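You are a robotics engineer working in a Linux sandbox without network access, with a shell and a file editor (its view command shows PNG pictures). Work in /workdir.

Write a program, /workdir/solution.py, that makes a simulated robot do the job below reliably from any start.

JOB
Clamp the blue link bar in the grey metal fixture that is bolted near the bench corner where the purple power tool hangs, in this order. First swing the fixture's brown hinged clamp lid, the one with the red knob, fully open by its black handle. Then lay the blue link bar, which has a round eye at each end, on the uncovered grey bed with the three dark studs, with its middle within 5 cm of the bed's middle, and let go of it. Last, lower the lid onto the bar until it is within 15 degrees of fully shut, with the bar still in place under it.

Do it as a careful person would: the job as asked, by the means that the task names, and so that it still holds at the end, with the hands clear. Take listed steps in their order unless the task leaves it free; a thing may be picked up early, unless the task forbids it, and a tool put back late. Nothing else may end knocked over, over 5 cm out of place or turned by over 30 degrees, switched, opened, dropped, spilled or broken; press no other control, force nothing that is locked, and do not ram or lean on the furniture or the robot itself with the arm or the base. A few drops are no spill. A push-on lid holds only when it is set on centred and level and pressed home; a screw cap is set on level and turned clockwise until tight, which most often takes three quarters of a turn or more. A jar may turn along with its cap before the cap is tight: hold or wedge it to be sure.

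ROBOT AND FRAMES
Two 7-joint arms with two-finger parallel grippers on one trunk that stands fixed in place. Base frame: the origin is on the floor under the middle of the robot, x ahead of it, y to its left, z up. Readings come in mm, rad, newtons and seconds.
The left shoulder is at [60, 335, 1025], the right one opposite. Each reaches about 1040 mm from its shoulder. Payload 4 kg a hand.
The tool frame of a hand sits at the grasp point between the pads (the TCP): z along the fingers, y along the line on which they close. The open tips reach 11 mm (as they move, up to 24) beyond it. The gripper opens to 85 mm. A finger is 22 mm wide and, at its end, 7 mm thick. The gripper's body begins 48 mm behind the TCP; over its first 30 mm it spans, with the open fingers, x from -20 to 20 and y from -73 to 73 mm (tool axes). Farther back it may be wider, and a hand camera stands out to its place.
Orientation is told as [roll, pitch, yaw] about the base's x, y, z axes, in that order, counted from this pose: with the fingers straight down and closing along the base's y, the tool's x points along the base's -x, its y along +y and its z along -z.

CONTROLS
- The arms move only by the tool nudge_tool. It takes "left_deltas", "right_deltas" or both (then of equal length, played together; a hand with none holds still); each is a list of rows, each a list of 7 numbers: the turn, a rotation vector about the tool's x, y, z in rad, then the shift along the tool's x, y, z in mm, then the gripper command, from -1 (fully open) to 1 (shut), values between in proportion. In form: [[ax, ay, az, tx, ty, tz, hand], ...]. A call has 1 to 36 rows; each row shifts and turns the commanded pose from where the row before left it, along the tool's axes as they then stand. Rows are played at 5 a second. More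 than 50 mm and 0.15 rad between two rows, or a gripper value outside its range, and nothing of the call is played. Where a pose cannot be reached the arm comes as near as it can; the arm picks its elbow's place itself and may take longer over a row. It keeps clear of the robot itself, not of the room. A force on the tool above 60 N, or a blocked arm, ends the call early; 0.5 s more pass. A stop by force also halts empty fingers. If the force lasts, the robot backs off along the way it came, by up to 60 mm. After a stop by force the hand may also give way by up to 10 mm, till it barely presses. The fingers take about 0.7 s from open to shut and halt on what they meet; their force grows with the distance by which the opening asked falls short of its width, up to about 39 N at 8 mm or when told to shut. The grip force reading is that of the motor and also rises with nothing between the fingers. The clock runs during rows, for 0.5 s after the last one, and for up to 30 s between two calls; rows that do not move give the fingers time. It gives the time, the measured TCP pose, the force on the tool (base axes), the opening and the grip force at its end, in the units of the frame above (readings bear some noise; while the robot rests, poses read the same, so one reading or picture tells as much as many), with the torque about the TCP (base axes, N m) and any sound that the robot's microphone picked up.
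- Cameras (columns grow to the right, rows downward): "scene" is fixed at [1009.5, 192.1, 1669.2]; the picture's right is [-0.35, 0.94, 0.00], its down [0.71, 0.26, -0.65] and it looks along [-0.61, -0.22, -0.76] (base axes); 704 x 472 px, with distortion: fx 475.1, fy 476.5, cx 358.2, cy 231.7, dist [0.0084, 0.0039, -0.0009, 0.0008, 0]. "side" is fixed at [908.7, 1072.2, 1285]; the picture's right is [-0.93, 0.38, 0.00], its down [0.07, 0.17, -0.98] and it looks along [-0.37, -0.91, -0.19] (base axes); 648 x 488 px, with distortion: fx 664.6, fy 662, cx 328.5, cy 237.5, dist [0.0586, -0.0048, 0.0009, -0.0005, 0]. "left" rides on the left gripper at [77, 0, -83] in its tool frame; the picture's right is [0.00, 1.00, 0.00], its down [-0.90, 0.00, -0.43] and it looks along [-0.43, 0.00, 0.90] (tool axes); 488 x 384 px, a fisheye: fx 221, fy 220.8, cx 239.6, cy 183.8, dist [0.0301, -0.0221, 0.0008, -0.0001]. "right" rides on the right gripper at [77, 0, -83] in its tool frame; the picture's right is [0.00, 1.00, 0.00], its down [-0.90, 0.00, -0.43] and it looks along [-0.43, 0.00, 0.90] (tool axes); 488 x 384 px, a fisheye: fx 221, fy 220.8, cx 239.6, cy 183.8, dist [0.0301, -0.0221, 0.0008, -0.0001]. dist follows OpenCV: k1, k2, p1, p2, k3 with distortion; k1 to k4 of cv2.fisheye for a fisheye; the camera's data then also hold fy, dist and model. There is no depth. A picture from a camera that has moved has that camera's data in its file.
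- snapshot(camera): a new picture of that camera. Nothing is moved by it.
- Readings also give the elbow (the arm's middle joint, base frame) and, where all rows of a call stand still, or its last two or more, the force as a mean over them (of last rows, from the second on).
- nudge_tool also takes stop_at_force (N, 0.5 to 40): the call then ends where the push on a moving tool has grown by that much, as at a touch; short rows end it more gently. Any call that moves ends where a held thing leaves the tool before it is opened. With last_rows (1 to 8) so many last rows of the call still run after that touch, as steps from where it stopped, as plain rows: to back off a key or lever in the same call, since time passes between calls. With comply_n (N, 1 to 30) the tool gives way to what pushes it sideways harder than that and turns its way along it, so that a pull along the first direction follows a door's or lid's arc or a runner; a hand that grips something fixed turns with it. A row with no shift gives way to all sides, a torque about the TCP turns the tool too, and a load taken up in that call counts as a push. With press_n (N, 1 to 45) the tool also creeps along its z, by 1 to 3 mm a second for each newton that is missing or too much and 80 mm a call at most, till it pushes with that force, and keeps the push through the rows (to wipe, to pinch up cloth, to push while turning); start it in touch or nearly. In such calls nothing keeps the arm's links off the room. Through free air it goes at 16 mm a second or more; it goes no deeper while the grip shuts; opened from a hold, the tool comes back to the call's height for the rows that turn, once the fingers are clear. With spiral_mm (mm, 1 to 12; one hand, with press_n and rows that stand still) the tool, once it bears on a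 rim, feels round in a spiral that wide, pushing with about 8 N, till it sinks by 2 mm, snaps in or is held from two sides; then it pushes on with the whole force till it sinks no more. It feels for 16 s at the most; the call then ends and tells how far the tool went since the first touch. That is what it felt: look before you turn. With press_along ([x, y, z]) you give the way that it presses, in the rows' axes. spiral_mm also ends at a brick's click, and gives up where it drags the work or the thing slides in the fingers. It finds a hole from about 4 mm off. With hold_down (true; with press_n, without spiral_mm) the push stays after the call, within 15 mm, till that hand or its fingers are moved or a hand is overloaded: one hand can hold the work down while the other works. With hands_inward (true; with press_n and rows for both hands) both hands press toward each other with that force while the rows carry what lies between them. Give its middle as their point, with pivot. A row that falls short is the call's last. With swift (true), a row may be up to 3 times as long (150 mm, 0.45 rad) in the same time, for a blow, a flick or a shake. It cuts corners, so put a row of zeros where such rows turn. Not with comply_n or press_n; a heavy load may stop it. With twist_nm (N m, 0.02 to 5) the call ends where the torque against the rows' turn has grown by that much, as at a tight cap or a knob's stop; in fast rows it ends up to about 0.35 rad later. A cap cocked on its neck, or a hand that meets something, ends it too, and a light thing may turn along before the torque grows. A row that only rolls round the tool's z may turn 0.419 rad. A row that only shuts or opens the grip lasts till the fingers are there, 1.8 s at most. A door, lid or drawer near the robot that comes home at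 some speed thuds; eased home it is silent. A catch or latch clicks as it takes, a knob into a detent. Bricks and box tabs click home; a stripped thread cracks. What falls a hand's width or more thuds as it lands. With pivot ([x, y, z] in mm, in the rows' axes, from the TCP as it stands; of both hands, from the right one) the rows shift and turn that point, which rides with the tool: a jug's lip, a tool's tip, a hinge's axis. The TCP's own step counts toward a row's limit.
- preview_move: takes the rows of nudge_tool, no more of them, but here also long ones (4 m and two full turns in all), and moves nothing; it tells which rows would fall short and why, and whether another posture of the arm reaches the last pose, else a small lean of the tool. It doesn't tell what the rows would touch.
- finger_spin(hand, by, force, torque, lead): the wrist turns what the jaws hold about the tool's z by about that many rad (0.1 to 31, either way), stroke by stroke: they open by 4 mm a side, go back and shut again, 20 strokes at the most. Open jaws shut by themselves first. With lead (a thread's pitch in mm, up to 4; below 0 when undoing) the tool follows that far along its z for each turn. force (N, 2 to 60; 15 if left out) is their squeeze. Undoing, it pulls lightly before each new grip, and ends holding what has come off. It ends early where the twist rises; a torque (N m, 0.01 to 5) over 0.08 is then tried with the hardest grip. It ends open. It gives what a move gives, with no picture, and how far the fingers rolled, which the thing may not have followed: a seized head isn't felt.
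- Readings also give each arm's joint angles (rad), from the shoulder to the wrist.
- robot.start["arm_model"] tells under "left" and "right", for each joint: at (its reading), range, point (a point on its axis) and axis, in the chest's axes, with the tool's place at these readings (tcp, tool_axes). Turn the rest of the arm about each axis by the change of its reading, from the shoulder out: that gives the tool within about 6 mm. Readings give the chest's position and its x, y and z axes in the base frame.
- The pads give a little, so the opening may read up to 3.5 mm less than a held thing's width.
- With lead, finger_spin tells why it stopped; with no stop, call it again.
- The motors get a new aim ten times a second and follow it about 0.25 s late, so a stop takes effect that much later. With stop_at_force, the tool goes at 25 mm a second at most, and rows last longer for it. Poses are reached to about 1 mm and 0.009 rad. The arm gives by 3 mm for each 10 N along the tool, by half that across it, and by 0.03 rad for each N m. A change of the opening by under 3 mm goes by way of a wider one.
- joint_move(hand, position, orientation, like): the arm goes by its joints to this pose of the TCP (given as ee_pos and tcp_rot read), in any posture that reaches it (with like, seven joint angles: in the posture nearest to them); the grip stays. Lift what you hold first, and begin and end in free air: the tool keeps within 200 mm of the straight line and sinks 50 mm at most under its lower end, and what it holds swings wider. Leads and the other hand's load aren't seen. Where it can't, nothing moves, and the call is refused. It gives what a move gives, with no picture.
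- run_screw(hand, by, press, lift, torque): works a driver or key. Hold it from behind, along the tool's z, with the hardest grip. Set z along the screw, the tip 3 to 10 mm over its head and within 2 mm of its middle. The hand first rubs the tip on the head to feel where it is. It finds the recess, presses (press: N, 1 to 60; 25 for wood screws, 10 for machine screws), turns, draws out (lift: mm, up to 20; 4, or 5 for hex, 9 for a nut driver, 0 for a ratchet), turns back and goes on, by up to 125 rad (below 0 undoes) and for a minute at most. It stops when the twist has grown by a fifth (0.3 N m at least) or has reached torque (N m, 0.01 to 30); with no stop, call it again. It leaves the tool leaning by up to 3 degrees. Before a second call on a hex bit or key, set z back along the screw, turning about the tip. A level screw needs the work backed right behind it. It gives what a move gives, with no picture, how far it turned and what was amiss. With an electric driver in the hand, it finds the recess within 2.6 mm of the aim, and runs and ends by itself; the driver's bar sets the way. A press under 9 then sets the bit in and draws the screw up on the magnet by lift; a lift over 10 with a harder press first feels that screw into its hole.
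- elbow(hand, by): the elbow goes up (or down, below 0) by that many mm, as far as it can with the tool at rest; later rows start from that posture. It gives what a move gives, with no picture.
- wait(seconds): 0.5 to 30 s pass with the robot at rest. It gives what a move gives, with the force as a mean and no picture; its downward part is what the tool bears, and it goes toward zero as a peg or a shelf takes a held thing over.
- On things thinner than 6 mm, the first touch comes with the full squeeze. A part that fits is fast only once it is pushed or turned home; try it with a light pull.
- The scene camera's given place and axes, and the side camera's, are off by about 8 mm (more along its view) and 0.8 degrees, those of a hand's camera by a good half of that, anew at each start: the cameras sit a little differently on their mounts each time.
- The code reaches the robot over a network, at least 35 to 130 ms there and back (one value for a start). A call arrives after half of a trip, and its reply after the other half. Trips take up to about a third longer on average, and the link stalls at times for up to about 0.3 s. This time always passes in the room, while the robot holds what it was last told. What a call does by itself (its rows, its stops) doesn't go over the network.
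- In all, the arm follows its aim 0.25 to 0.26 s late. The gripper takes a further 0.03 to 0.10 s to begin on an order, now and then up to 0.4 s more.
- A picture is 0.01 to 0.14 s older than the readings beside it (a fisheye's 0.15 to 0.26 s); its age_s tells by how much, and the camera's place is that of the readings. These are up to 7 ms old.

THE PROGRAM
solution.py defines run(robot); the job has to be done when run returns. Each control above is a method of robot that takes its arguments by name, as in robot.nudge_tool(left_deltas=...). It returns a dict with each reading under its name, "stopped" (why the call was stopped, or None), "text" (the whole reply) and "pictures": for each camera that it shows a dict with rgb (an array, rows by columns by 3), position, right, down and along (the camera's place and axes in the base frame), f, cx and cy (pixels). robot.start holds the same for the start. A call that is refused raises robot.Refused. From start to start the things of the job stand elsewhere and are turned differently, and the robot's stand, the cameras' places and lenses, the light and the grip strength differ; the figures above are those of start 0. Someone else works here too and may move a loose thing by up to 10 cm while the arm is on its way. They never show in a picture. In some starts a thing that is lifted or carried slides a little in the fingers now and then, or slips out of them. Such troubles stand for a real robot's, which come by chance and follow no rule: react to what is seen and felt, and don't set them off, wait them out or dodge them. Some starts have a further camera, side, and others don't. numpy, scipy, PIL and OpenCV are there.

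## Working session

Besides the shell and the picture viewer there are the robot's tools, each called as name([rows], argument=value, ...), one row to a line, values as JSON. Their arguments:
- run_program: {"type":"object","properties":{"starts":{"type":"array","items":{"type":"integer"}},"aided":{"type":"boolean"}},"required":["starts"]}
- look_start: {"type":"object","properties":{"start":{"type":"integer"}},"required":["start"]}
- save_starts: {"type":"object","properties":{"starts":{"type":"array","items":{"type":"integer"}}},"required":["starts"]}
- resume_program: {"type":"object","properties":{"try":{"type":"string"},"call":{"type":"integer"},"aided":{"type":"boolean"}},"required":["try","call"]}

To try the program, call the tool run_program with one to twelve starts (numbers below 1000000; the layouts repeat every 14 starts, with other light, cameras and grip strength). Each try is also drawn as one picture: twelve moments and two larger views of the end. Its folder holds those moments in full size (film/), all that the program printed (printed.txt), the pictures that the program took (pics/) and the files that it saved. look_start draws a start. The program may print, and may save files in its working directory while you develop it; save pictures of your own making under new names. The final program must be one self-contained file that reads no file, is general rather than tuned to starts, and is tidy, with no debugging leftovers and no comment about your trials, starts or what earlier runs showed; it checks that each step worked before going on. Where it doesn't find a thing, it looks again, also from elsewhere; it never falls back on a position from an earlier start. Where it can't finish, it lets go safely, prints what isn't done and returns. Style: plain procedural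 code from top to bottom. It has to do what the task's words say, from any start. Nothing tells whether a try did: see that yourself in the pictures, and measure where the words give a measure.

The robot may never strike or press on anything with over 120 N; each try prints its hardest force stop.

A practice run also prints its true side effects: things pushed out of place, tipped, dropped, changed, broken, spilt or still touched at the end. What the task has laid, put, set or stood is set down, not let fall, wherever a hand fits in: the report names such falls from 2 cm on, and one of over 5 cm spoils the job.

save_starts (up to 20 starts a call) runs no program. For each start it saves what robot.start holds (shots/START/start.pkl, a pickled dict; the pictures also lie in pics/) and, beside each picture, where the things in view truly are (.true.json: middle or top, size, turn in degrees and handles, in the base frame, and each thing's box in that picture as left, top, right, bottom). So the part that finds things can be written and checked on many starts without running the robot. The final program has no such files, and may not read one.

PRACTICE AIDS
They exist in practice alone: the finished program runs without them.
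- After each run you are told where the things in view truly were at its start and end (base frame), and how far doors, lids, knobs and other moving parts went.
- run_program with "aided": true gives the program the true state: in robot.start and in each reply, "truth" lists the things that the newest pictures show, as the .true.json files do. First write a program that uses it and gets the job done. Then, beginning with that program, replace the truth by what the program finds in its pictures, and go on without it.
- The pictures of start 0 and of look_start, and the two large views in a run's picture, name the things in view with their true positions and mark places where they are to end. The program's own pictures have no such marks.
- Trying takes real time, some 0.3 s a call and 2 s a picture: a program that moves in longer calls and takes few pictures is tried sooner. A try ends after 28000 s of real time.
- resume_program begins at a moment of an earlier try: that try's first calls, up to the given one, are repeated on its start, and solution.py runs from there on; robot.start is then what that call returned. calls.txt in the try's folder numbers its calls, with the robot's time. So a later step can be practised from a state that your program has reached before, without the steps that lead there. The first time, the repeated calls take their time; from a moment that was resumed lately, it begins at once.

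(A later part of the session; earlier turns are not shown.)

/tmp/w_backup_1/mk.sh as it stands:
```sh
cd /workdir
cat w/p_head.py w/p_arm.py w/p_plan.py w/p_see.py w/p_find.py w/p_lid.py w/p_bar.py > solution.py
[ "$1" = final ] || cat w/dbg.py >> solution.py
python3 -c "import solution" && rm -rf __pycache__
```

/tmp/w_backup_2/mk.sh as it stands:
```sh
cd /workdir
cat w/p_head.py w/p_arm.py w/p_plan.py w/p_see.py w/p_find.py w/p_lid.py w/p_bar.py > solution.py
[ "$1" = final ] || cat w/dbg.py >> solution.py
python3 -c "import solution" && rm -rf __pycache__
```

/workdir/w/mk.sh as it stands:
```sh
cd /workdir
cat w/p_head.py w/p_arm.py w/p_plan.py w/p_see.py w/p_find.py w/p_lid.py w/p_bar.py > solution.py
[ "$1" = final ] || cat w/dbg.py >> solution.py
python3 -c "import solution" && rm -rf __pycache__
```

```bash
cd /workdir && grep -n "out of reach\|#150 " runs/025_start6/log.txt | cut -c1-240; bash w/mk.sh final && cp solution.py w/final_v2.py && awk 'length>120' solution.py | wc -l && diff w/final_v1.py solution.py
```

```text
70:  #77 l15 t126.8 p[30.7, 278.0, -5.0] F[0.3, 1.0, 6.3] w8.9 j[3, 105, 131]  ['left hand out of reach, approached as far as the arm can: row 13 (row 13: joint 4 at its end (1 is at the shou']
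142:  #150 l19 t236.7 p[10.2, 258.8, -4.7] F[1.9, -0.1, 16.3] w8.5 j[-30, 111, -4] 4 ['left hand out of reach, approached as far as the arm can: row 17 (row 17: joint 4 at its end (1 is at the shou', 'stopped in row 18 (left hand): the forc
0
186,187c186,187
<     """Move slowly to goal; true if the tool was stopped twice at one place on the way."""
<     stop = np.full(3, np.inf)
---
>     """Move slowly to goal, or until a held thing is lost; true if the tool was stopped twice at one place."""
>     stop, width = np.full(3, np.inf), now[hand + "_width"]
190c190
<         if not now["stopped"]:
---
>         if not now["stopped"] or now[hand + "_width"] < width - 10:
787,788c787,789
<     set_down = holding() and feel(robot, "left", shifted(tool("left"), -150 * up), 6) and holding()
<     if grip["left"] == 1:
---
>     set_down = holding() and feel(robot, "left", shifted(tool("left"), -150 * up), 6)
>     # Empty tips stay shut: spread inside the shaft's groove, they would take the bar along.
>     if grip["left"] == 1 and now["left_width"] > 3:
833c834,835
<     """Draw the bar toward free bench under the closed finger tips; false if there is no room for that."""
---
>     """Draw the bar toward free bench under the finger tips; false if there is no room for that."""
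>     width = 8  # Shut tips would wedge in the shaft's groove.
837c839
<         pose = rigid(place(bar, [along, 0, HALF_THICKNESS]) - tip_length(0) * axes[:, 2], axes)
---
>         pose = rigid(place(bar, [along, 0, HALF_THICKNESS]) - tip_length(width) * axes[:, 2], axes)
839c841
<             room = min(clearance("left", shifted(pose, height * Z), 0, fixture) for height in (0, 25, 50))
---
>             room = min(clearance("left", shifted(pose, height * Z), width, fixture) for height in (0, 25, 50))
845c847
<     set_fingers(robot, "left", 0)
---
>     set_fingers(robot, "left", width)
849d850
<     set_fingers(robot, "left", 40)
```

run_program(starts=[5600,5601,5602,5603,5604,5605,5606,5607,5608,5609,5610,5612])

```text
start 5600: the program ran to its end; ended at 240 s after 163 calls; force stops 0; side effects: none; picture: runs/026_start5600/film.png
truly, at the start (base frame, mm): near fixture clamp middle [589.0, -75.0, 988.0], turned to -0.0 degrees (shut 0.0, open 95.0); link arm middle [690.0, 135.0, 907.0], turned 40.0 degrees; near fixture middle [641.0, -85.0, 970.0], turned -45.0 degrees; purple nutrunner bit middle [316.0, -244.0, 889.0], turned to 0.0 degrees (shut 0.0, open 360.0); near fixture swing stop middle [747.0, -59.0, 1043.0], turned to -90.0 degrees (shut -90.0, open 0.0); angle nutrunner middle [471.0, -400.0, 826.0], turned -45.0 degrees; sensor lead middle [729.0, -163.0, 931.0]; purple nutrunner trigger middle [558.0, -487.0, 857.0], turned to -0.0 degrees (shut 0.0, open 8.0); blue link arm bush middle [723.0, 163.0, 920.0], slid to 0.0 (shut 0.0, open 10.0)
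truly, at the end (base frame, mm): near fixture clamp middle [587.0, -73.0, 991.0], turned to 2.9 degrees (shut 0.0, open 95.0); link arm middle [641.0, -89.0, 981.0], turned 45.0 degrees; near fixture middle [641.0, -85.0, 970.0], turned -45.0 degrees; purple nutrunner bit middle [316.0, -244.0, 889.0], turned to 0.0 degrees (shut 0.0, open 360.0); angle nutrunner middle [471.0, -400.0, 826.0], turned -45.0 degrees; purple nutrunner trigger middle [558.0, -487.0, 857.0], turned to -0.0 degrees (shut 0.0, open 8.0)
truly, parts that move: near fixture clamp turns from 0 (shut) to 95 (open) degrees: -0 at the start, -0 to 95 on the way, 2.9 at the end; purple nutrunner bit turns from 0 (shut) to 360 (open) degrees: 0 at the start, 0 to 0 on the way, 0 at the end; near fixture swing stop turns from -90 (shut) to 0 (open) degrees: -90 at the start, -90 to -90 on the way, -90 at the end; purple nutrunner trigger turns from 0 (shut) to 8 (open) degrees: -0 at the start, -0 to -0 on the way, -0 at the end; blue link arm bush slides from 0 (shut) to 10 (open) mm: 0 at the start, 0 to 0 on the way, 0 at the end
Done: the lid rests on the bar, about 3 degrees from fully shut.

start 5601: the program ran to its end; ended at 264 s after 179 calls; force stops 0; side effects: none; picture: runs/026_start5601/film.png
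truly, at the start (base frame, mm): near fixture clamp middle [589.0, -4.0, 988.0], turned to -0.0 degrees (shut 0.0, open 95.0); link arm middle [853.0, 229.0, 907.0], turned -151.0 degrees; near fixture middle [641.0, -15.0, 970.0], turned -45.0 degrees; purple nutrunner bit middle [316.0, -174.0, 889.0], turned to 0.0 degrees (shut 0.0, open 360.0); near fixture swing stop middle [747.0, 12.0, 1043.0], turned to -90.0 degrees (shut -90.0, open 0.0); angle nutrunner middle [471.0, -329.0, 826.0], turned -45.0 degrees; sensor lead middle [729.0, -92.0, 931.0]
truly, at the end (base frame, mm): near fixture clamp middle [587.0, -2.0, 991.0], turned to 2.9 degrees (shut 0.0, open 95.0); link arm middle [643.0, -17.0, 982.0], turned 44.0 degrees; near fixture middle [641.0, -15.0, 970.0], turned -45.0 degrees; purple nutrunner bit middle [316.0, -174.0, 889.0], turned to 0.0 degrees (shut 0.0, open 360.0); angle nutrunner middle [471.0, -329.0, 826.0], turned -45.0 degrees; purple nutrunner trigger middle [558.0, -416.0, 857.0], turned to -0.0 degrees (shut 0.0, open 8.0)
truly, parts that move: near fixture clamp turns from 0 (shut) to 95 (open) degrees: -0 at the start, -0 to 95 on the way, 2.9 at the end; purple nutrunner bit turns from 0 (shut) to 360 (open) degrees: 0 at the start, 0 to 0 on the way, 0 at the end; near fixture swing stop turns from -90 (shut) to 0 (open) degrees: -90 at the start, -90 to -90 on the way, -90 at the end; blue link arm bush slides from 0 (shut) to 10 (open) mm: 0 at the start, 0 to 0 on the way, 0 at the end; purple nutrunner trigger turns from 0 (shut) to 8 (open) degrees: -0 at the start, -0 to -0 on the way, -0 at the end
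Done: the lid rests on the bar, about 3 degrees from fully shut.

start 5602: the program ran to its end; ended at 351 s after 247 calls; force stops 0; side effects: none; picture: runs/026_start5602/film.png
truly, at the start (base frame, mm): near fixture clamp middle [554.0, -40.0, 988.0], turned to -0.0 degrees (shut 0.0, open 95.0); link arm middle [750.0, 198.0, 907.0], turned 121.0 degrees; near fixture middle [606.0, -50.0, 970.0], turned -45.0 degrees; purple nutrunner bit middle [280.0, -209.0, 889.0], turned to 0.0 degrees (shut 0.0, open 360.0); near fixture swing stop middle [712.0, -24.0, 1043.0], turned to -90.0 degrees (shut -90.0, open 0.0); sensor lead middle [694.0, -128.0, 931.0]; angle nutrunner middle [436.0, -365.0, 826.0], turned -45.0 degrees
truly, at the end (base frame, mm): near fixture clamp middle [552.0, -38.0, 991.0], turned to 2.9 degrees (shut 0.0, open 95.0); link arm middle [605.0, -54.0, 982.0], turned 44.0 degrees; near fixture middle [606.0, -50.0, 970.0], turned -45.0 degrees; purple nutrunner bit middle [280.0, -209.0, 889.0], turned to 0.0 degrees (shut 0.0, open 360.0); angle nutrunner middle [436.0, -365.0, 826.0], turned -45.0 degrees; purple nutrunner trigger middle [523.0, -452.0, 857.0], turned to -0.0 degrees (shut 0.0, open 8.0)
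truly, parts that move: near fixture clamp turns from 0 (shut) to 95 (open) degrees: -0 at the start, -0 to 95 on the way, 2.9 at the end; purple nutrunner bit turns from 0 (shut) to 360 (open) degrees: 0 at the start, 0 to 0 on the way, 0 at the end; near fixture swing stop turns from -90 (shut) to 0 (open) degrees: -90 at the start, -90 to -90 on the way, -90 at the end; blue link arm bush slides from 0 (shut) to 10 (open) mm: 0 at the start, 0 to 0 on the way, 0 at the end; purple nutrunner trigger turns from 0 (shut) to 8 (open) degrees: -0 at the start, -0 to -0 on the way, -0 at the end
Done: the lid rests on the bar, about 3 degrees from fully shut.

start 5603: the program ran to its end; ended at 211 s after 142 calls; force stops 0; side effects: none; picture: runs/026_start5603/film.png
truly, at the start (base frame, mm): near fixture clamp middle [483.0, -40.0, 988.0], turned to -0.0 degrees (shut 0.0, open 95.0); link arm middle [818.0, 307.0, 907.0], turned 72.0 degrees; near fixture middle [535.0, -50.0, 970.0], turned -45.0 degrees; near fixture swing stop middle [641.0, -24.0, 1043.0], turned to -90.0 degrees (shut -90.0, open 0.0); purple nutrunner bit middle [210.0, -209.0, 889.0], turned to 0.0 degrees (shut 0.0, open 360.0); sensor lead middle [623.0, -128.0, 931.0]; red tag middle [706.0, 362.0, 879.0], turned -45.0 degrees; angle nutrunner middle [365.0, -365.0, 826.0], turned -45.0 degrees; purple nutrunner direction switch middle [402.0, -365.0, 826.0], turned to -0.0 degrees (shut 0.0, open 46.0)
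truly, at the end (base frame, mm): near fixture clamp middle [481.0, -38.0, 991.0], turned to 2.9 degrees (shut 0.0, open 95.0); link arm middle [535.0, -54.0, 982.0], turned 44.0 degrees; near fixture middle [535.0, -50.0, 970.0], turned -45.0 degrees; purple nutrunner bit middle [210.0, -209.0, 889.0], turned to 0.0 degrees (shut 0.0, open 360.0); angle nutrunner middle [365.0, -365.0, 826.0], turned -45.0 degrees; purple nutrunner direction switch middle [402.0, -365.0, 826.0], turned to -0.0 degrees (shut 0.0, open 46.0); purple nutrunner trigger middle [452.0, -452.0, 857.0], turned to -0.0 degrees (shut 0.0, open 8.0); blue link arm bush middle [563.0, -21.0, 994.0], slid to 0.0 (shut 0.0, open 10.0); sensor lead middle [623.0, -128.0, 931.0]
truly, parts that move: near fixture clamp turns from 0 (shut) to 95 (open) degrees: -0 at the start, -0 to 95 on the way, 2.9 at the end; near fixture swing stop turns from -90 (shut) to 0 (open) degrees: -90 at the start, -90 to -90 on the way, -90 at the end; purple nutrunner bit turns from 0 (shut) to 360 (open) degrees: 0 at the start, 0 to 0 on the way, 0 at the end; purple nutrunner direction switch turns from 0 (shut) to 46 (open) degrees: -0 at the start, -0 to -0 on the way, -0 at the end; purple nutrunner trigger turns from 0 (shut) to 8 (open) degrees: -0 at the start, -0 to -0 on the way, -0 at the end; blue link arm bush slides from 0 (shut) to 10 (open) mm: 0 at the start, 0 to 0 on the way, 0 at the end
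Done: the lid rests on the bar, about 3 degrees from fully shut.

start 5604: the program ran to its end; ended at 211 s after 142 calls; force stops 0; side effects: none; picture: runs/026_start5604/film.png
truly, at the start (base frame, mm): near fixture clamp middle [518.0, -4.0, 988.0], turned to -0.0 degrees (shut 0.0, open 95.0); link arm middle [609.0, 167.0, 907.0], turned 23.0 degrees; near fixture middle [571.0, -15.0, 970.0], turned -45.0 degrees; purple nutrunner bit middle [245.0, -174.0, 889.0], turned to 0.0 degrees (shut 0.0, open 360.0); blue link arm bush middle [649.0, 184.0, 920.0], slid to 0.0 (shut 0.0, open 10.0); near fixture swing stop middle [676.0, 12.0, 1043.0], turned to -90.0 degrees (shut -90.0, open 0.0); sensor lead middle [659.0, -92.0, 931.0]; angle nutrunner middle [401.0, -329.0, 826.0], turned -45.0 degrees; purple nutrunner trigger middle [488.0, -416.0, 857.0], turned to -0.0 degrees (shut 0.0, open 8.0)
truly, at the end (base frame, mm): near fixture clamp middle [517.0, -2.0, 991.0], turned to 2.9 degrees (shut 0.0, open 95.0); link arm middle [569.0, -19.0, 981.0], turned 45.0 degrees; near fixture middle [571.0, -15.0, 970.0], turned -45.0 degrees; purple nutrunner bit middle [245.0, -174.0, 889.0], turned to 0.0 degrees (shut 0.0, open 360.0); angle nutrunner middle [401.0, -329.0, 826.0], turned -45.0 degrees; purple nutrunner trigger middle [488.0, -416.0, 857.0], turned to -0.0 degrees (shut 0.0, open 8.0)
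truly, parts that move: near fixture clamp turns from 0 (shut) to 95 (open) degrees: -0 at the start, -0 to 95 on the way, 2.9 at the end; purple nutrunner bit turns from 0 (shut) to 360 (open) degrees: 0 at the start, 0 to 0 on the way, 0 at the end; blue link arm bush slides from 0 (shut) to 10 (open) mm: 0 at the start, 0 to 0 on the way, 0 at the end; near fixture swing stop turns from -90 (shut) to 0 (open) degrees: -90 at the start, -90 to -90 on the way, -90 at the end; purple nutrunner trigger turns from 0 (shut) to 8 (open) degrees: -0 at the start, -0 to -0 on the way, -0 at the end
Done: the lid rests on the bar, about 3 degrees from fully shut.

start 5605: the program ran to its end; ended at 220 s after 142 calls; force stops 0; side effects: none; picture: runs/026_start5605/film.png
truly, at the start (base frame, mm): near fixture clamp middle [589.0, -75.0, 988.0], turned to -0.0 degrees (shut 0.0, open 95.0); link arm middle [731.0, 81.0, 907.0], turned 137.0 degrees; near fixture middle [641.0, -85.0, 970.0], turned -45.0 degrees; purple nutrunner bit middle [316.0, -244.0, 889.0], turned to 0.0 degrees (shut 0.0, open 360.0); angle nutrunner middle [471.0, -400.0, 826.0], turned -45.0 degrees; sensor lead middle [729.0, -163.0, 931.0]; near fixture swing stop middle [747.0, -59.0, 1043.0], turned to -90.0 degrees (shut -90.0, open 0.0); purple nutrunner trigger middle [558.0, -487.0, 857.0], turned to -0.0 degrees (shut 0.0, open 8.0); blue link arm bush middle [700.0, 110.0, 920.0], slid to 0.0 (shut 0.0, open 10.0)
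truly, at the end (base frame, mm): near fixture clamp middle [587.0, -73.0, 991.0], turned to 2.9 degrees (shut 0.0, open 95.0); link arm middle [643.0, -86.0, 981.0], turned 45.0 degrees; near fixture middle [641.0, -85.0, 970.0], turned -45.0 degrees; purple nutrunner bit middle [316.0, -244.0, 889.0], turned to 0.0 degrees (shut 0.0, open 360.0); angle nutrunner middle [471.0, -400.0, 826.0], turned -45.0 degrees; purple nutrunner trigger middle [558.0, -487.0, 857.0], turned to -0.0 degrees (shut 0.0, open 8.0)
truly, parts that move: near fixture clamp turns from 0 (shut) to 95 (open) degrees: -0 at the start, -0 to 95 on the way, 2.9 at the end; purple nutrunner bit turns from 0 (shut) to 360 (open) degrees: 0 at the start, 0 to 0 on the way, 0 at the end; near fixture swing stop turns from -90 (shut) to 0 (open) degrees: -90 at the start, -90 to -90 on the way, -90 at the end; purple nutrunner trigger turns from 0 (shut) to 8 (open) degrees: -0 at the start, -0 to -0 on the way, -0 at the end; blue link arm bush slides from 0 (shut) to 10 (open) mm: 0 at the start, 0 to 0 on the way, 0 at the end
Done: the lid rests on the bar, about 3 degrees from fully shut.

start 5606: the program ran to its end; ended at 249 s after 162 calls; force stops 0; side effects: none; picture: runs/026_start5606/film.png
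truly, at the start (base frame, mm): near fixture clamp middle [589.0, -75.0, 988.0], turned to -0.0 degrees (shut 0.0, open 95.0); link arm middle [688.0, 130.0, 907.0], turned -17.0 degrees; near fixture middle [641.0, -86.0, 970.0], turned -45.0 degrees; purple nutrunner bit middle [316.0, -244.0, 889.0], turned to 0.0 degrees (shut 0.0, open 360.0)
truly, at the end (base frame, mm): near fixture clamp middle [587.0, -73.0, 991.0], turned to 2.9 degrees (shut 0.0, open 95.0); link arm middle [641.0, -88.0, 981.0], turned 45.0 degrees; near fixture middle [641.0, -86.0, 970.0], turned -45.0 degrees; purple nutrunner bit middle [316.0, -244.0, 889.0], turned to 0.0 degrees (shut 0.0, open 360.0); angle nutrunner middle [471.0, -400.0, 826.0], turned -45.0 degrees; purple nutrunner trigger middle [558.0, -487.0, 857.0], turned to -0.0 degrees (shut 0.0, open 8.0)
truly, parts that move: near fixture clamp turns from 0 (shut) to 95 (open) degrees: -0 at the start, -0 to 95 on the way, 2.9 at the end; purple nutrunner bit turns from 0 (shut) to 360 (open) degrees: 0 at the start, 0 to 0 on the way, 0 at the end; near fixture swing stop turns from -90 (shut) to 0 (open) degrees: -90 at the start, -90 to -90 on the way, -90 at the end; blue link arm bush slides from 0 (shut) to 10 (open) mm: 0 at the start, 0 to 0 on the way, 0 at the end; purple nutrunner trigger turns from 0 (shut) to 8 (open) degrees: -0 at the start, -0 to -0 on the way, -0 at the end
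Done: the lid rests on the bar, about 3 degrees from fully shut.

start 5607: the program ran to its end; ended at 266 s after 179 calls; force stops 0; side effects: none; picture: runs/026_start5607/film.png
truly, at the start (base frame, mm): near fixture clamp middle [589.0, -75.0, 988.0], turned to -0.0 degrees (shut 0.0, open 95.0); link arm middle [924.0, 280.0, 907.0], turned -56.0 degrees; near fixture middle [641.0, -85.0, 970.0], turned -45.0 degrees; purple nutrunner bit middle [316.0, -244.0, 889.0], turned to 0.0 degrees (shut 0.0, open 360.0); near fixture swing stop middle [747.0, -59.0, 1043.0], turned to -90.0 degrees (shut -90.0, open 0.0); sensor lead middle [729.0, -163.0, 931.0]; angle nutrunner middle [471.0, -400.0, 826.0], turned -45.0 degrees; purple nutrunner trigger middle [558.0, -487.0, 857.0], turned to -0.0 degrees (shut 0.0, open 8.0)
truly, at the end (base frame, mm): near fixture clamp middle [587.0, -73.0, 991.0], turned to 2.9 degrees (shut 0.0, open 95.0); link arm middle [641.0, -89.0, 981.0], turned 45.0 degrees; near fixture middle [641.0, -85.0, 970.0], turned -45.0 degrees; purple nutrunner bit middle [316.0, -244.0, 889.0], turned to 0.0 degrees (shut 0.0, open 360.0); angle nutrunner middle [471.0, -400.0, 826.0], turned -45.0 degrees; purple nutrunner trigger middle [558.0, -487.0, 857.0], turned to -0.0 degrees (shut 0.0, open 8.0)
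truly, parts that move: near fixture clamp turns from 0 (shut) to 95 (open) degrees: -0 at the start, -0 to 95 on the way, 2.9 at the end; purple nutrunner bit turns from 0 (shut) to 360 (open) degrees: 0 at the start, 0 to 0 on the way, 0 at the end; near fixture swing stop turns from -90 (shut) to 0 (open) degrees: -90 at the start, -90 to -90 on the way, -90 at the end; purple nutrunner trigger turns from 0 (shut) to 8 (open) degrees: -0 at the start, -0 to -0 on the way, -0 at the end; blue link arm bush slides from 0 (shut) to 10 (open) mm: 0 at the start, 0 to 0 on the way, 0 at the end
Done: the lid rests on the bar, about 2 degrees from fully shut.

start 5608: the program ran to its end; ended at 435 s after 297 calls; force stops 0; side effects: none; picture: runs/026_start5608/film.png
truly, at the start (base frame, mm): near fixture clamp middle [554.0, -39.0, 988.0], turned to -0.0 degrees (shut 0.0, open 95.0); link arm middle [707.0, 180.0, 907.0], turned 140.0 degrees; near fixture middle [606.0, -50.0, 970.0], turned -45.0 degrees; purple nutrunner bit middle [280.0, -209.0, 889.0], turned to 0.0 degrees (shut 0.0, open 360.0); angle nutrunner middle [436.0, -365.0, 826.0], turned -45.0 degrees; sensor lead middle [694.0, -128.0, 931.0]; near fixture swing stop middle [712.0, -23.0, 1043.0], turned to -90.0 degrees (shut -90.0, open 0.0); purple nutrunner trigger middle [523.0, -452.0, 857.0], turned to -0.0 degrees (shut 0.0, open 8.0); blue link arm bush middle [674.0, 207.0, 920.0], slid to 0.0 (shut 0.0, open 10.0)
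truly, at the end (base frame, mm): near fixture clamp middle [552.0, -38.0, 991.0], turned to 2.9 degrees (shut 0.0, open 95.0); link arm middle [604.0, -55.0, 981.0], turned 45.0 degrees; near fixture middle [606.0, -50.0, 970.0], turned -45.0 degrees; purple nutrunner bit middle [280.0, -209.0, 889.0], turned to 0.0 degrees (shut 0.0, open 360.0); angle nutrunner middle [436.0, -365.0, 826.0], turned -45.0 degrees; purple nutrunner trigger middle [523.0, -452.0, 857.0], turned to -0.0 degrees (shut 0.0, open 8.0)
truly, parts that move: near fixture clamp turns from 0 (shut) to 95 (open) degrees: -0 at the start, -0 to 95 on the way, 2.9 at the end; purple nutrunner bit turns from 0 (shut) to 360 (open) degrees: 0 at the start, 0 to 0 on the way, 0 at the end; near fixture swing stop turns from -90 (shut) to 0 (open) degrees: -90 at the start, -90 to -90 on the way, -90 at the end; purple nutrunner trigger turns from 0 (shut) to 8 (open) degrees: -0 at the start, -0 to -0 on the way, -0 at the end; blue link arm bush slides from 0 (shut) to 10 (open) mm: 0 at the start, 0 to 0 on the way, 0 at the end
Done: the lid rests on the bar, about 3 degrees from fully shut.

start 5609: the program ran to its end; ended at 210 s after 142 calls; force stops 0; side effects: none; picture: runs/026_start5609/film.png
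truly, at the start (base frame, mm): near fixture clamp middle [554.0, -40.0, 988.0], turned to -0.0 degrees (shut 0.0, open 95.0); link arm middle [811.0, 208.0, 907.0], turned 31.0 degrees; near fixture middle [606.0, -50.0, 970.0], turned -45.0 degrees; purple nutrunner bit middle [280.0, -209.0, 889.0], turned to 0.0 degrees (shut 0.0, open 360.0); near fixture swing stop middle [712.0, -24.0, 1043.0], turned to -90.0 degrees (shut -90.0, open 0.0); sensor lead middle [694.0, -128.0, 931.0]; angle nutrunner middle [436.0, -365.0, 826.0], turned -45.0 degrees
truly, at the end (base frame, mm): near fixture clamp middle [552.0, -38.0, 992.0], turned to 2.9 degrees (shut 0.0, open 95.0); link arm middle [606.0, -53.0, 981.0], turned 46.0 degrees; near fixture middle [606.0, -50.0, 970.0], turned -45.0 degrees; purple nutrunner bit middle [280.0, -209.0, 889.0], turned to 0.0 degrees (shut 0.0, open 360.0); angle nutrunner middle [436.0, -365.0, 826.0], turned -45.0 degrees; purple nutrunner trigger middle [523.0, -452.0, 857.0], turned to -0.0 degrees (shut 0.0, open 8.0)
truly, parts that move: near fixture clamp turns from 0 (shut) to 95 (open) degrees: -0 at the start, -0 to 95 on the way, 2.9 at the end; purple nutrunner bit turns from 0 (shut) to 360 (open) degrees: 0 at the start, 0 to 0 on the way, 0 at the end; near fixture swing stop turns from -90 (shut) to 0 (open) degrees: -90 at the start, -90 to -90 on the way, -90 at the end; purple nutrunner trigger turns from 0 (shut) to 8 (open) degrees: -0 at the start, -0 to -0 on the way, -0 at the end; blue link arm bush slides from 0 (shut) to 10 (open) mm: 0 at the start, 0 to 0 on the way, 0 at the end
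Done: the lid rests on the bar, about 4 degrees from fully shut.

start 5610: the program ran to its end; ended at 216 s after 142 calls; force stops 0; side effects: none; picture: runs/026_start5610/film.png
truly, at the start (base frame, mm): near fixture clamp middle [589.0, -4.0, 988.0], turned to -0.0 degrees (shut 0.0, open 95.0); link arm middle [814.0, 235.0, 907.0], turned 63.0 degrees; near fixture middle [641.0, -15.0, 970.0], turned -45.0 degrees; purple nutrunner bit middle [316.0, -174.0, 889.0], turned to 0.0 degrees (shut 0.0, open 360.0); near fixture swing stop middle [747.0, 12.0, 1043.0], turned to -90.0 degrees (shut -90.0, open 0.0); angle nutrunner middle [471.0, -330.0, 826.0], turned -45.0 degrees; sensor lead middle [729.0, -92.0, 931.0]
truly, at the end (base frame, mm): near fixture clamp middle [587.0, -3.0, 991.0], turned to 2.9 degrees (shut 0.0, open 95.0); link arm middle [643.0, -16.0, 981.0], turned 46.0 degrees; near fixture middle [641.0, -15.0, 970.0], turned -45.0 degrees; purple nutrunner bit middle [316.0, -174.0, 889.0], turned to 0.0 degrees (shut 0.0, open 360.0); angle nutrunner middle [471.0, -330.0, 826.0], turned -45.0 degrees; purple nutrunner trigger middle [558.0, -417.0, 857.0], turned to -0.0 degrees (shut 0.0, open 8.0)
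truly, parts that move: near fixture clamp turns from 0 (shut) to 95 (open) degrees: -0 at the start, -0 to 95 on the way, 2.9 at the end; purple nutrunner bit turns from 0 (shut) to 360 (open) degrees: 0 at the start, 0 to 0 on the way, 0 at the end; near fixture swing stop turns from -90 (shut) to 0 (open) degrees: -90 at the start, -90 to -90 on the way, -90 at the end; blue link arm bush slides from 0 (shut) to 10 (open) mm: 0 at the start, 0 to 0 on the way, 0 at the end; purple nutrunner trigger turns from 0 (shut) to 8 (open) degrees: -0 at the start, -0 to -0 on the way, -0 at the end
Done: the lid rests on the bar, about 2 degrees from fully shut.

start 5612: the program ran to its end; ended at 314 s after 211 calls; force stops 0; side effects: none; picture: runs/026_start5612/film.png
truly, at the start (base frame, mm): near fixture clamp middle [554.0, -39.0, 988.0], turned to -0.0 degrees (shut 0.0, open 95.0); link arm middle [883.0, 236.0, 907.0], turned -132.0 degrees; near fixture middle [606.0, -50.0, 970.0], turned -45.0 degrees; purple nutrunner bit middle [280.0, -209.0, 889.0], turned to 0.0 degrees (shut 0.0, open 360.0); near fixture swing stop middle [712.0, -23.0, 1043.0], turned to -90.0 degrees (shut -90.0, open 0.0); sensor lead middle [694.0, -128.0, 931.0]; angle nutrunner middle [436.0, -365.0, 826.0], turned -45.0 degrees
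truly, at the end (base frame, mm): near fixture clamp middle [552.0, -38.0, 991.0], turned to 2.9 degrees (shut 0.0, open 95.0); link arm middle [607.0, -52.0, 981.0], turned 45.0 degrees; near fixture middle [606.0, -50.0, 970.0], turned -45.0 degrees; purple nutrunner bit middle [280.0, -209.0, 889.0], turned to 0.0 degrees (shut 0.0, open 360.0); angle nutrunner middle [436.0, -365.0, 826.0], turned -45.0 degrees; purple nutrunner trigger middle [523.0, -452.0, 857.0], turned to -0.0 degrees (shut 0.0, open 8.0)
truly, parts that move: near fixture clamp turns from 0 (shut) to 95 (open) degrees: -0 at the start, -0 to 95 on the way, 2.9 at the end; purple nutrunner bit turns from 0 (shut) to 360 (open) degrees: 0 at the start, 0 to 0 on the way, 0 at the end; near fixture swing stop turns from -90 (shut) to 0 (open) degrees: -90 at the start, -90 to -90 on the way, -90 at the end; blue link arm bush slides from 0 (shut) to 10 (open) mm: 0 at the start, 0 to 0 on the way, 0 at the end; purple nutrunner trigger turns from 0 (shut) to 8 (open) degrees: -0 at the start, -0 to -0 on the way, -0 at the end
Done: the lid rests on the bar, about 3 degrees from fully shut.
```

```bash
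cd /workdir && cat > w/sheet.py <<'EOF'
import glob,cv2,numpy as np,os,re,sys
def tile(s,f,size):
    im=cv2.resize(cv2.imread(f)[20:340,80:410],size,interpolation=cv2.INTER_AREA)
    cv2.putText(im,f'{s}/'+os.path.basename(f)[:3],(2,13),0,0.42,(0,255,255),1); return im
rows=[]
for d in sorted(glob.glob('runs/'+sys.argv[1])):
    calls=[l.split() for l in open(d+'/calls.txt')]
    if len(calls)<150: continue
    seq=''.join({'nudge_tool':'n','wait':'','snapshot':'S','joint_move':'J'}[c[3]] for c in calls)
    print(d[14:],re.sub(r'n+',lambda m:str(len(m.group())),seq).replace('S','·')[24:])
    fs=sorted(glob.glob(d+'/pics/*_left.png'))[9:-9]
    ims=[tile(d[14:],f,(120,116)) for f in fs]
    while len(ims)%14: ims.append(ims[0]*0)
    rows+=[np.hstack(ims[i:i+14]) for i in range(0,len(ims),14)]
cv2.imwrite('/tmp/b.png',np.vstack(rows))
EOF
python3 w/sheet.py '026_*'
```

```text
5600 ·1·1·3·1·1·1·1·1·3·1·3·4·4·6·1·1·1·25·2
5601 ·1·1·3·1·3·4·7·1·1·1·3·1·3·4·4·6·1·1·1·25·2
5602 ·1·1·3·1·3·4·4·1·1·1·3·1·1·4·8·1·1·1·3·1·1·4·7·1·1·1·3·1·3·4·4·6·1·1·1·25·2
5606 ·1·1·3·1·1·1·1·1·3·1·3·4·4·6·1·1·1·25·2
5607 ·1·1·3·1·3·4·7·1·1·1·3·1·3·4·4·6·1·1·1·25·2
5608 ·1·1·3·1·3·4·2·1·1·1·3·1·3·5·1·1·1·3·1·3·4·3·1·1·1·3·1·1·4·1·1·1·3·1·1·4·7·1·1·1·3·1·3·4·4·6·1·1·1·25·2
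5612 ·1·1·3·1·3·4·2·1·1·1·3·1·3·4·7·1·1·1·3·1·3·4·4·6·1·1·1·25·2
```

View /tmp/b.png

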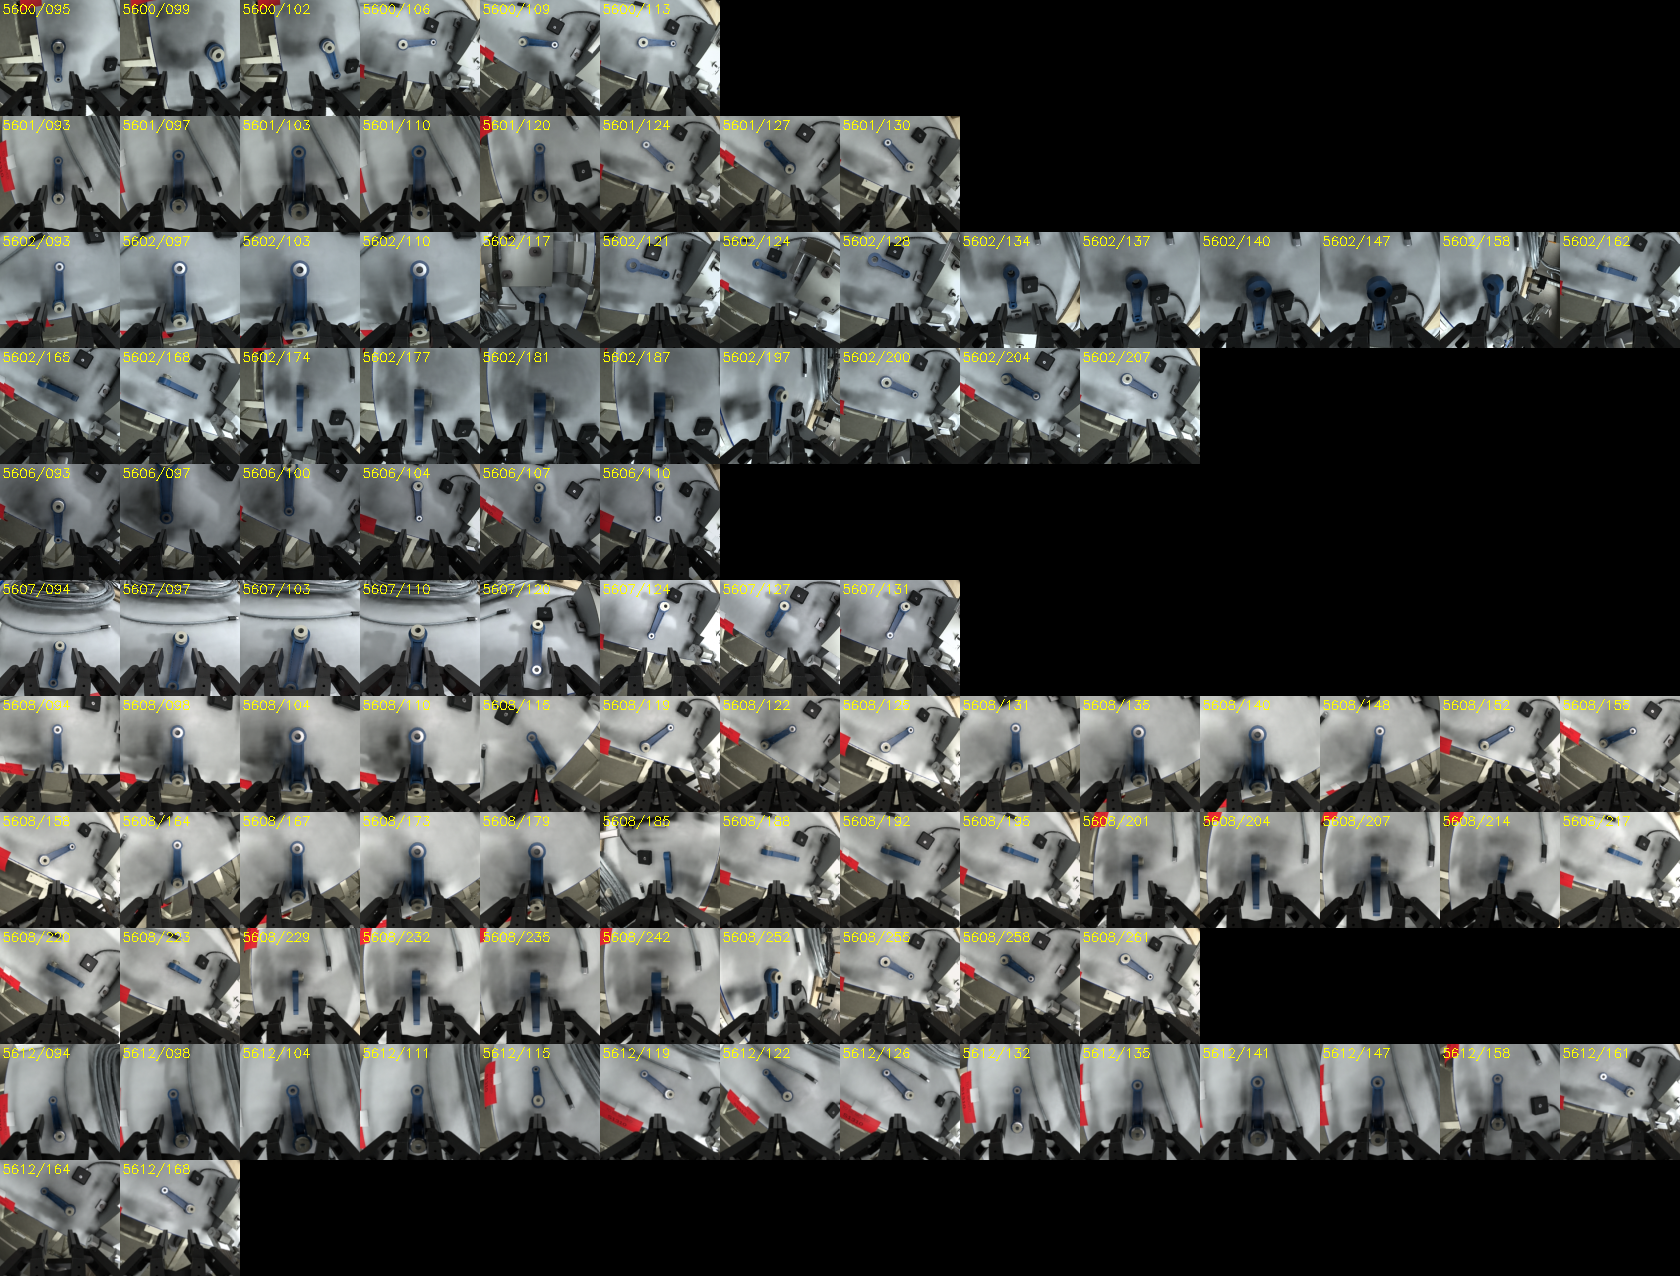

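```bash
cd /workdir && cmp solution.py runs/026_start5608/solution.py && echo "solution.py is the tested file"; grep -c -i -E "truth|pickle|debug|hook|open\(" solution.py; python3 -c "
import cv2,glob
fs=sorted(glob.glob('runs/026_start5608/pics/*_right.png'))[-1:]+sorted(glob.glob('runs/026_start5608/film/*.png'))[-1:]
ims=[cv2.imread(f) for f in fs]; ims=[cv2.resize(i,(int(i.shape[1]*384/i.shape[0]),384)) for i in ims]
cv2.imwrite('/tmp/a.png',cv2.hconcat(ims))"
```

```text
solution.py is the tested file
0
```

View /tmp/a.png

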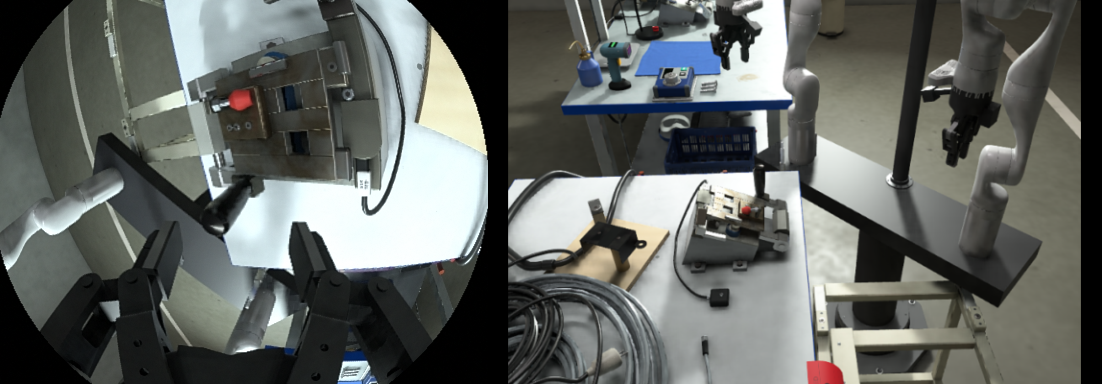

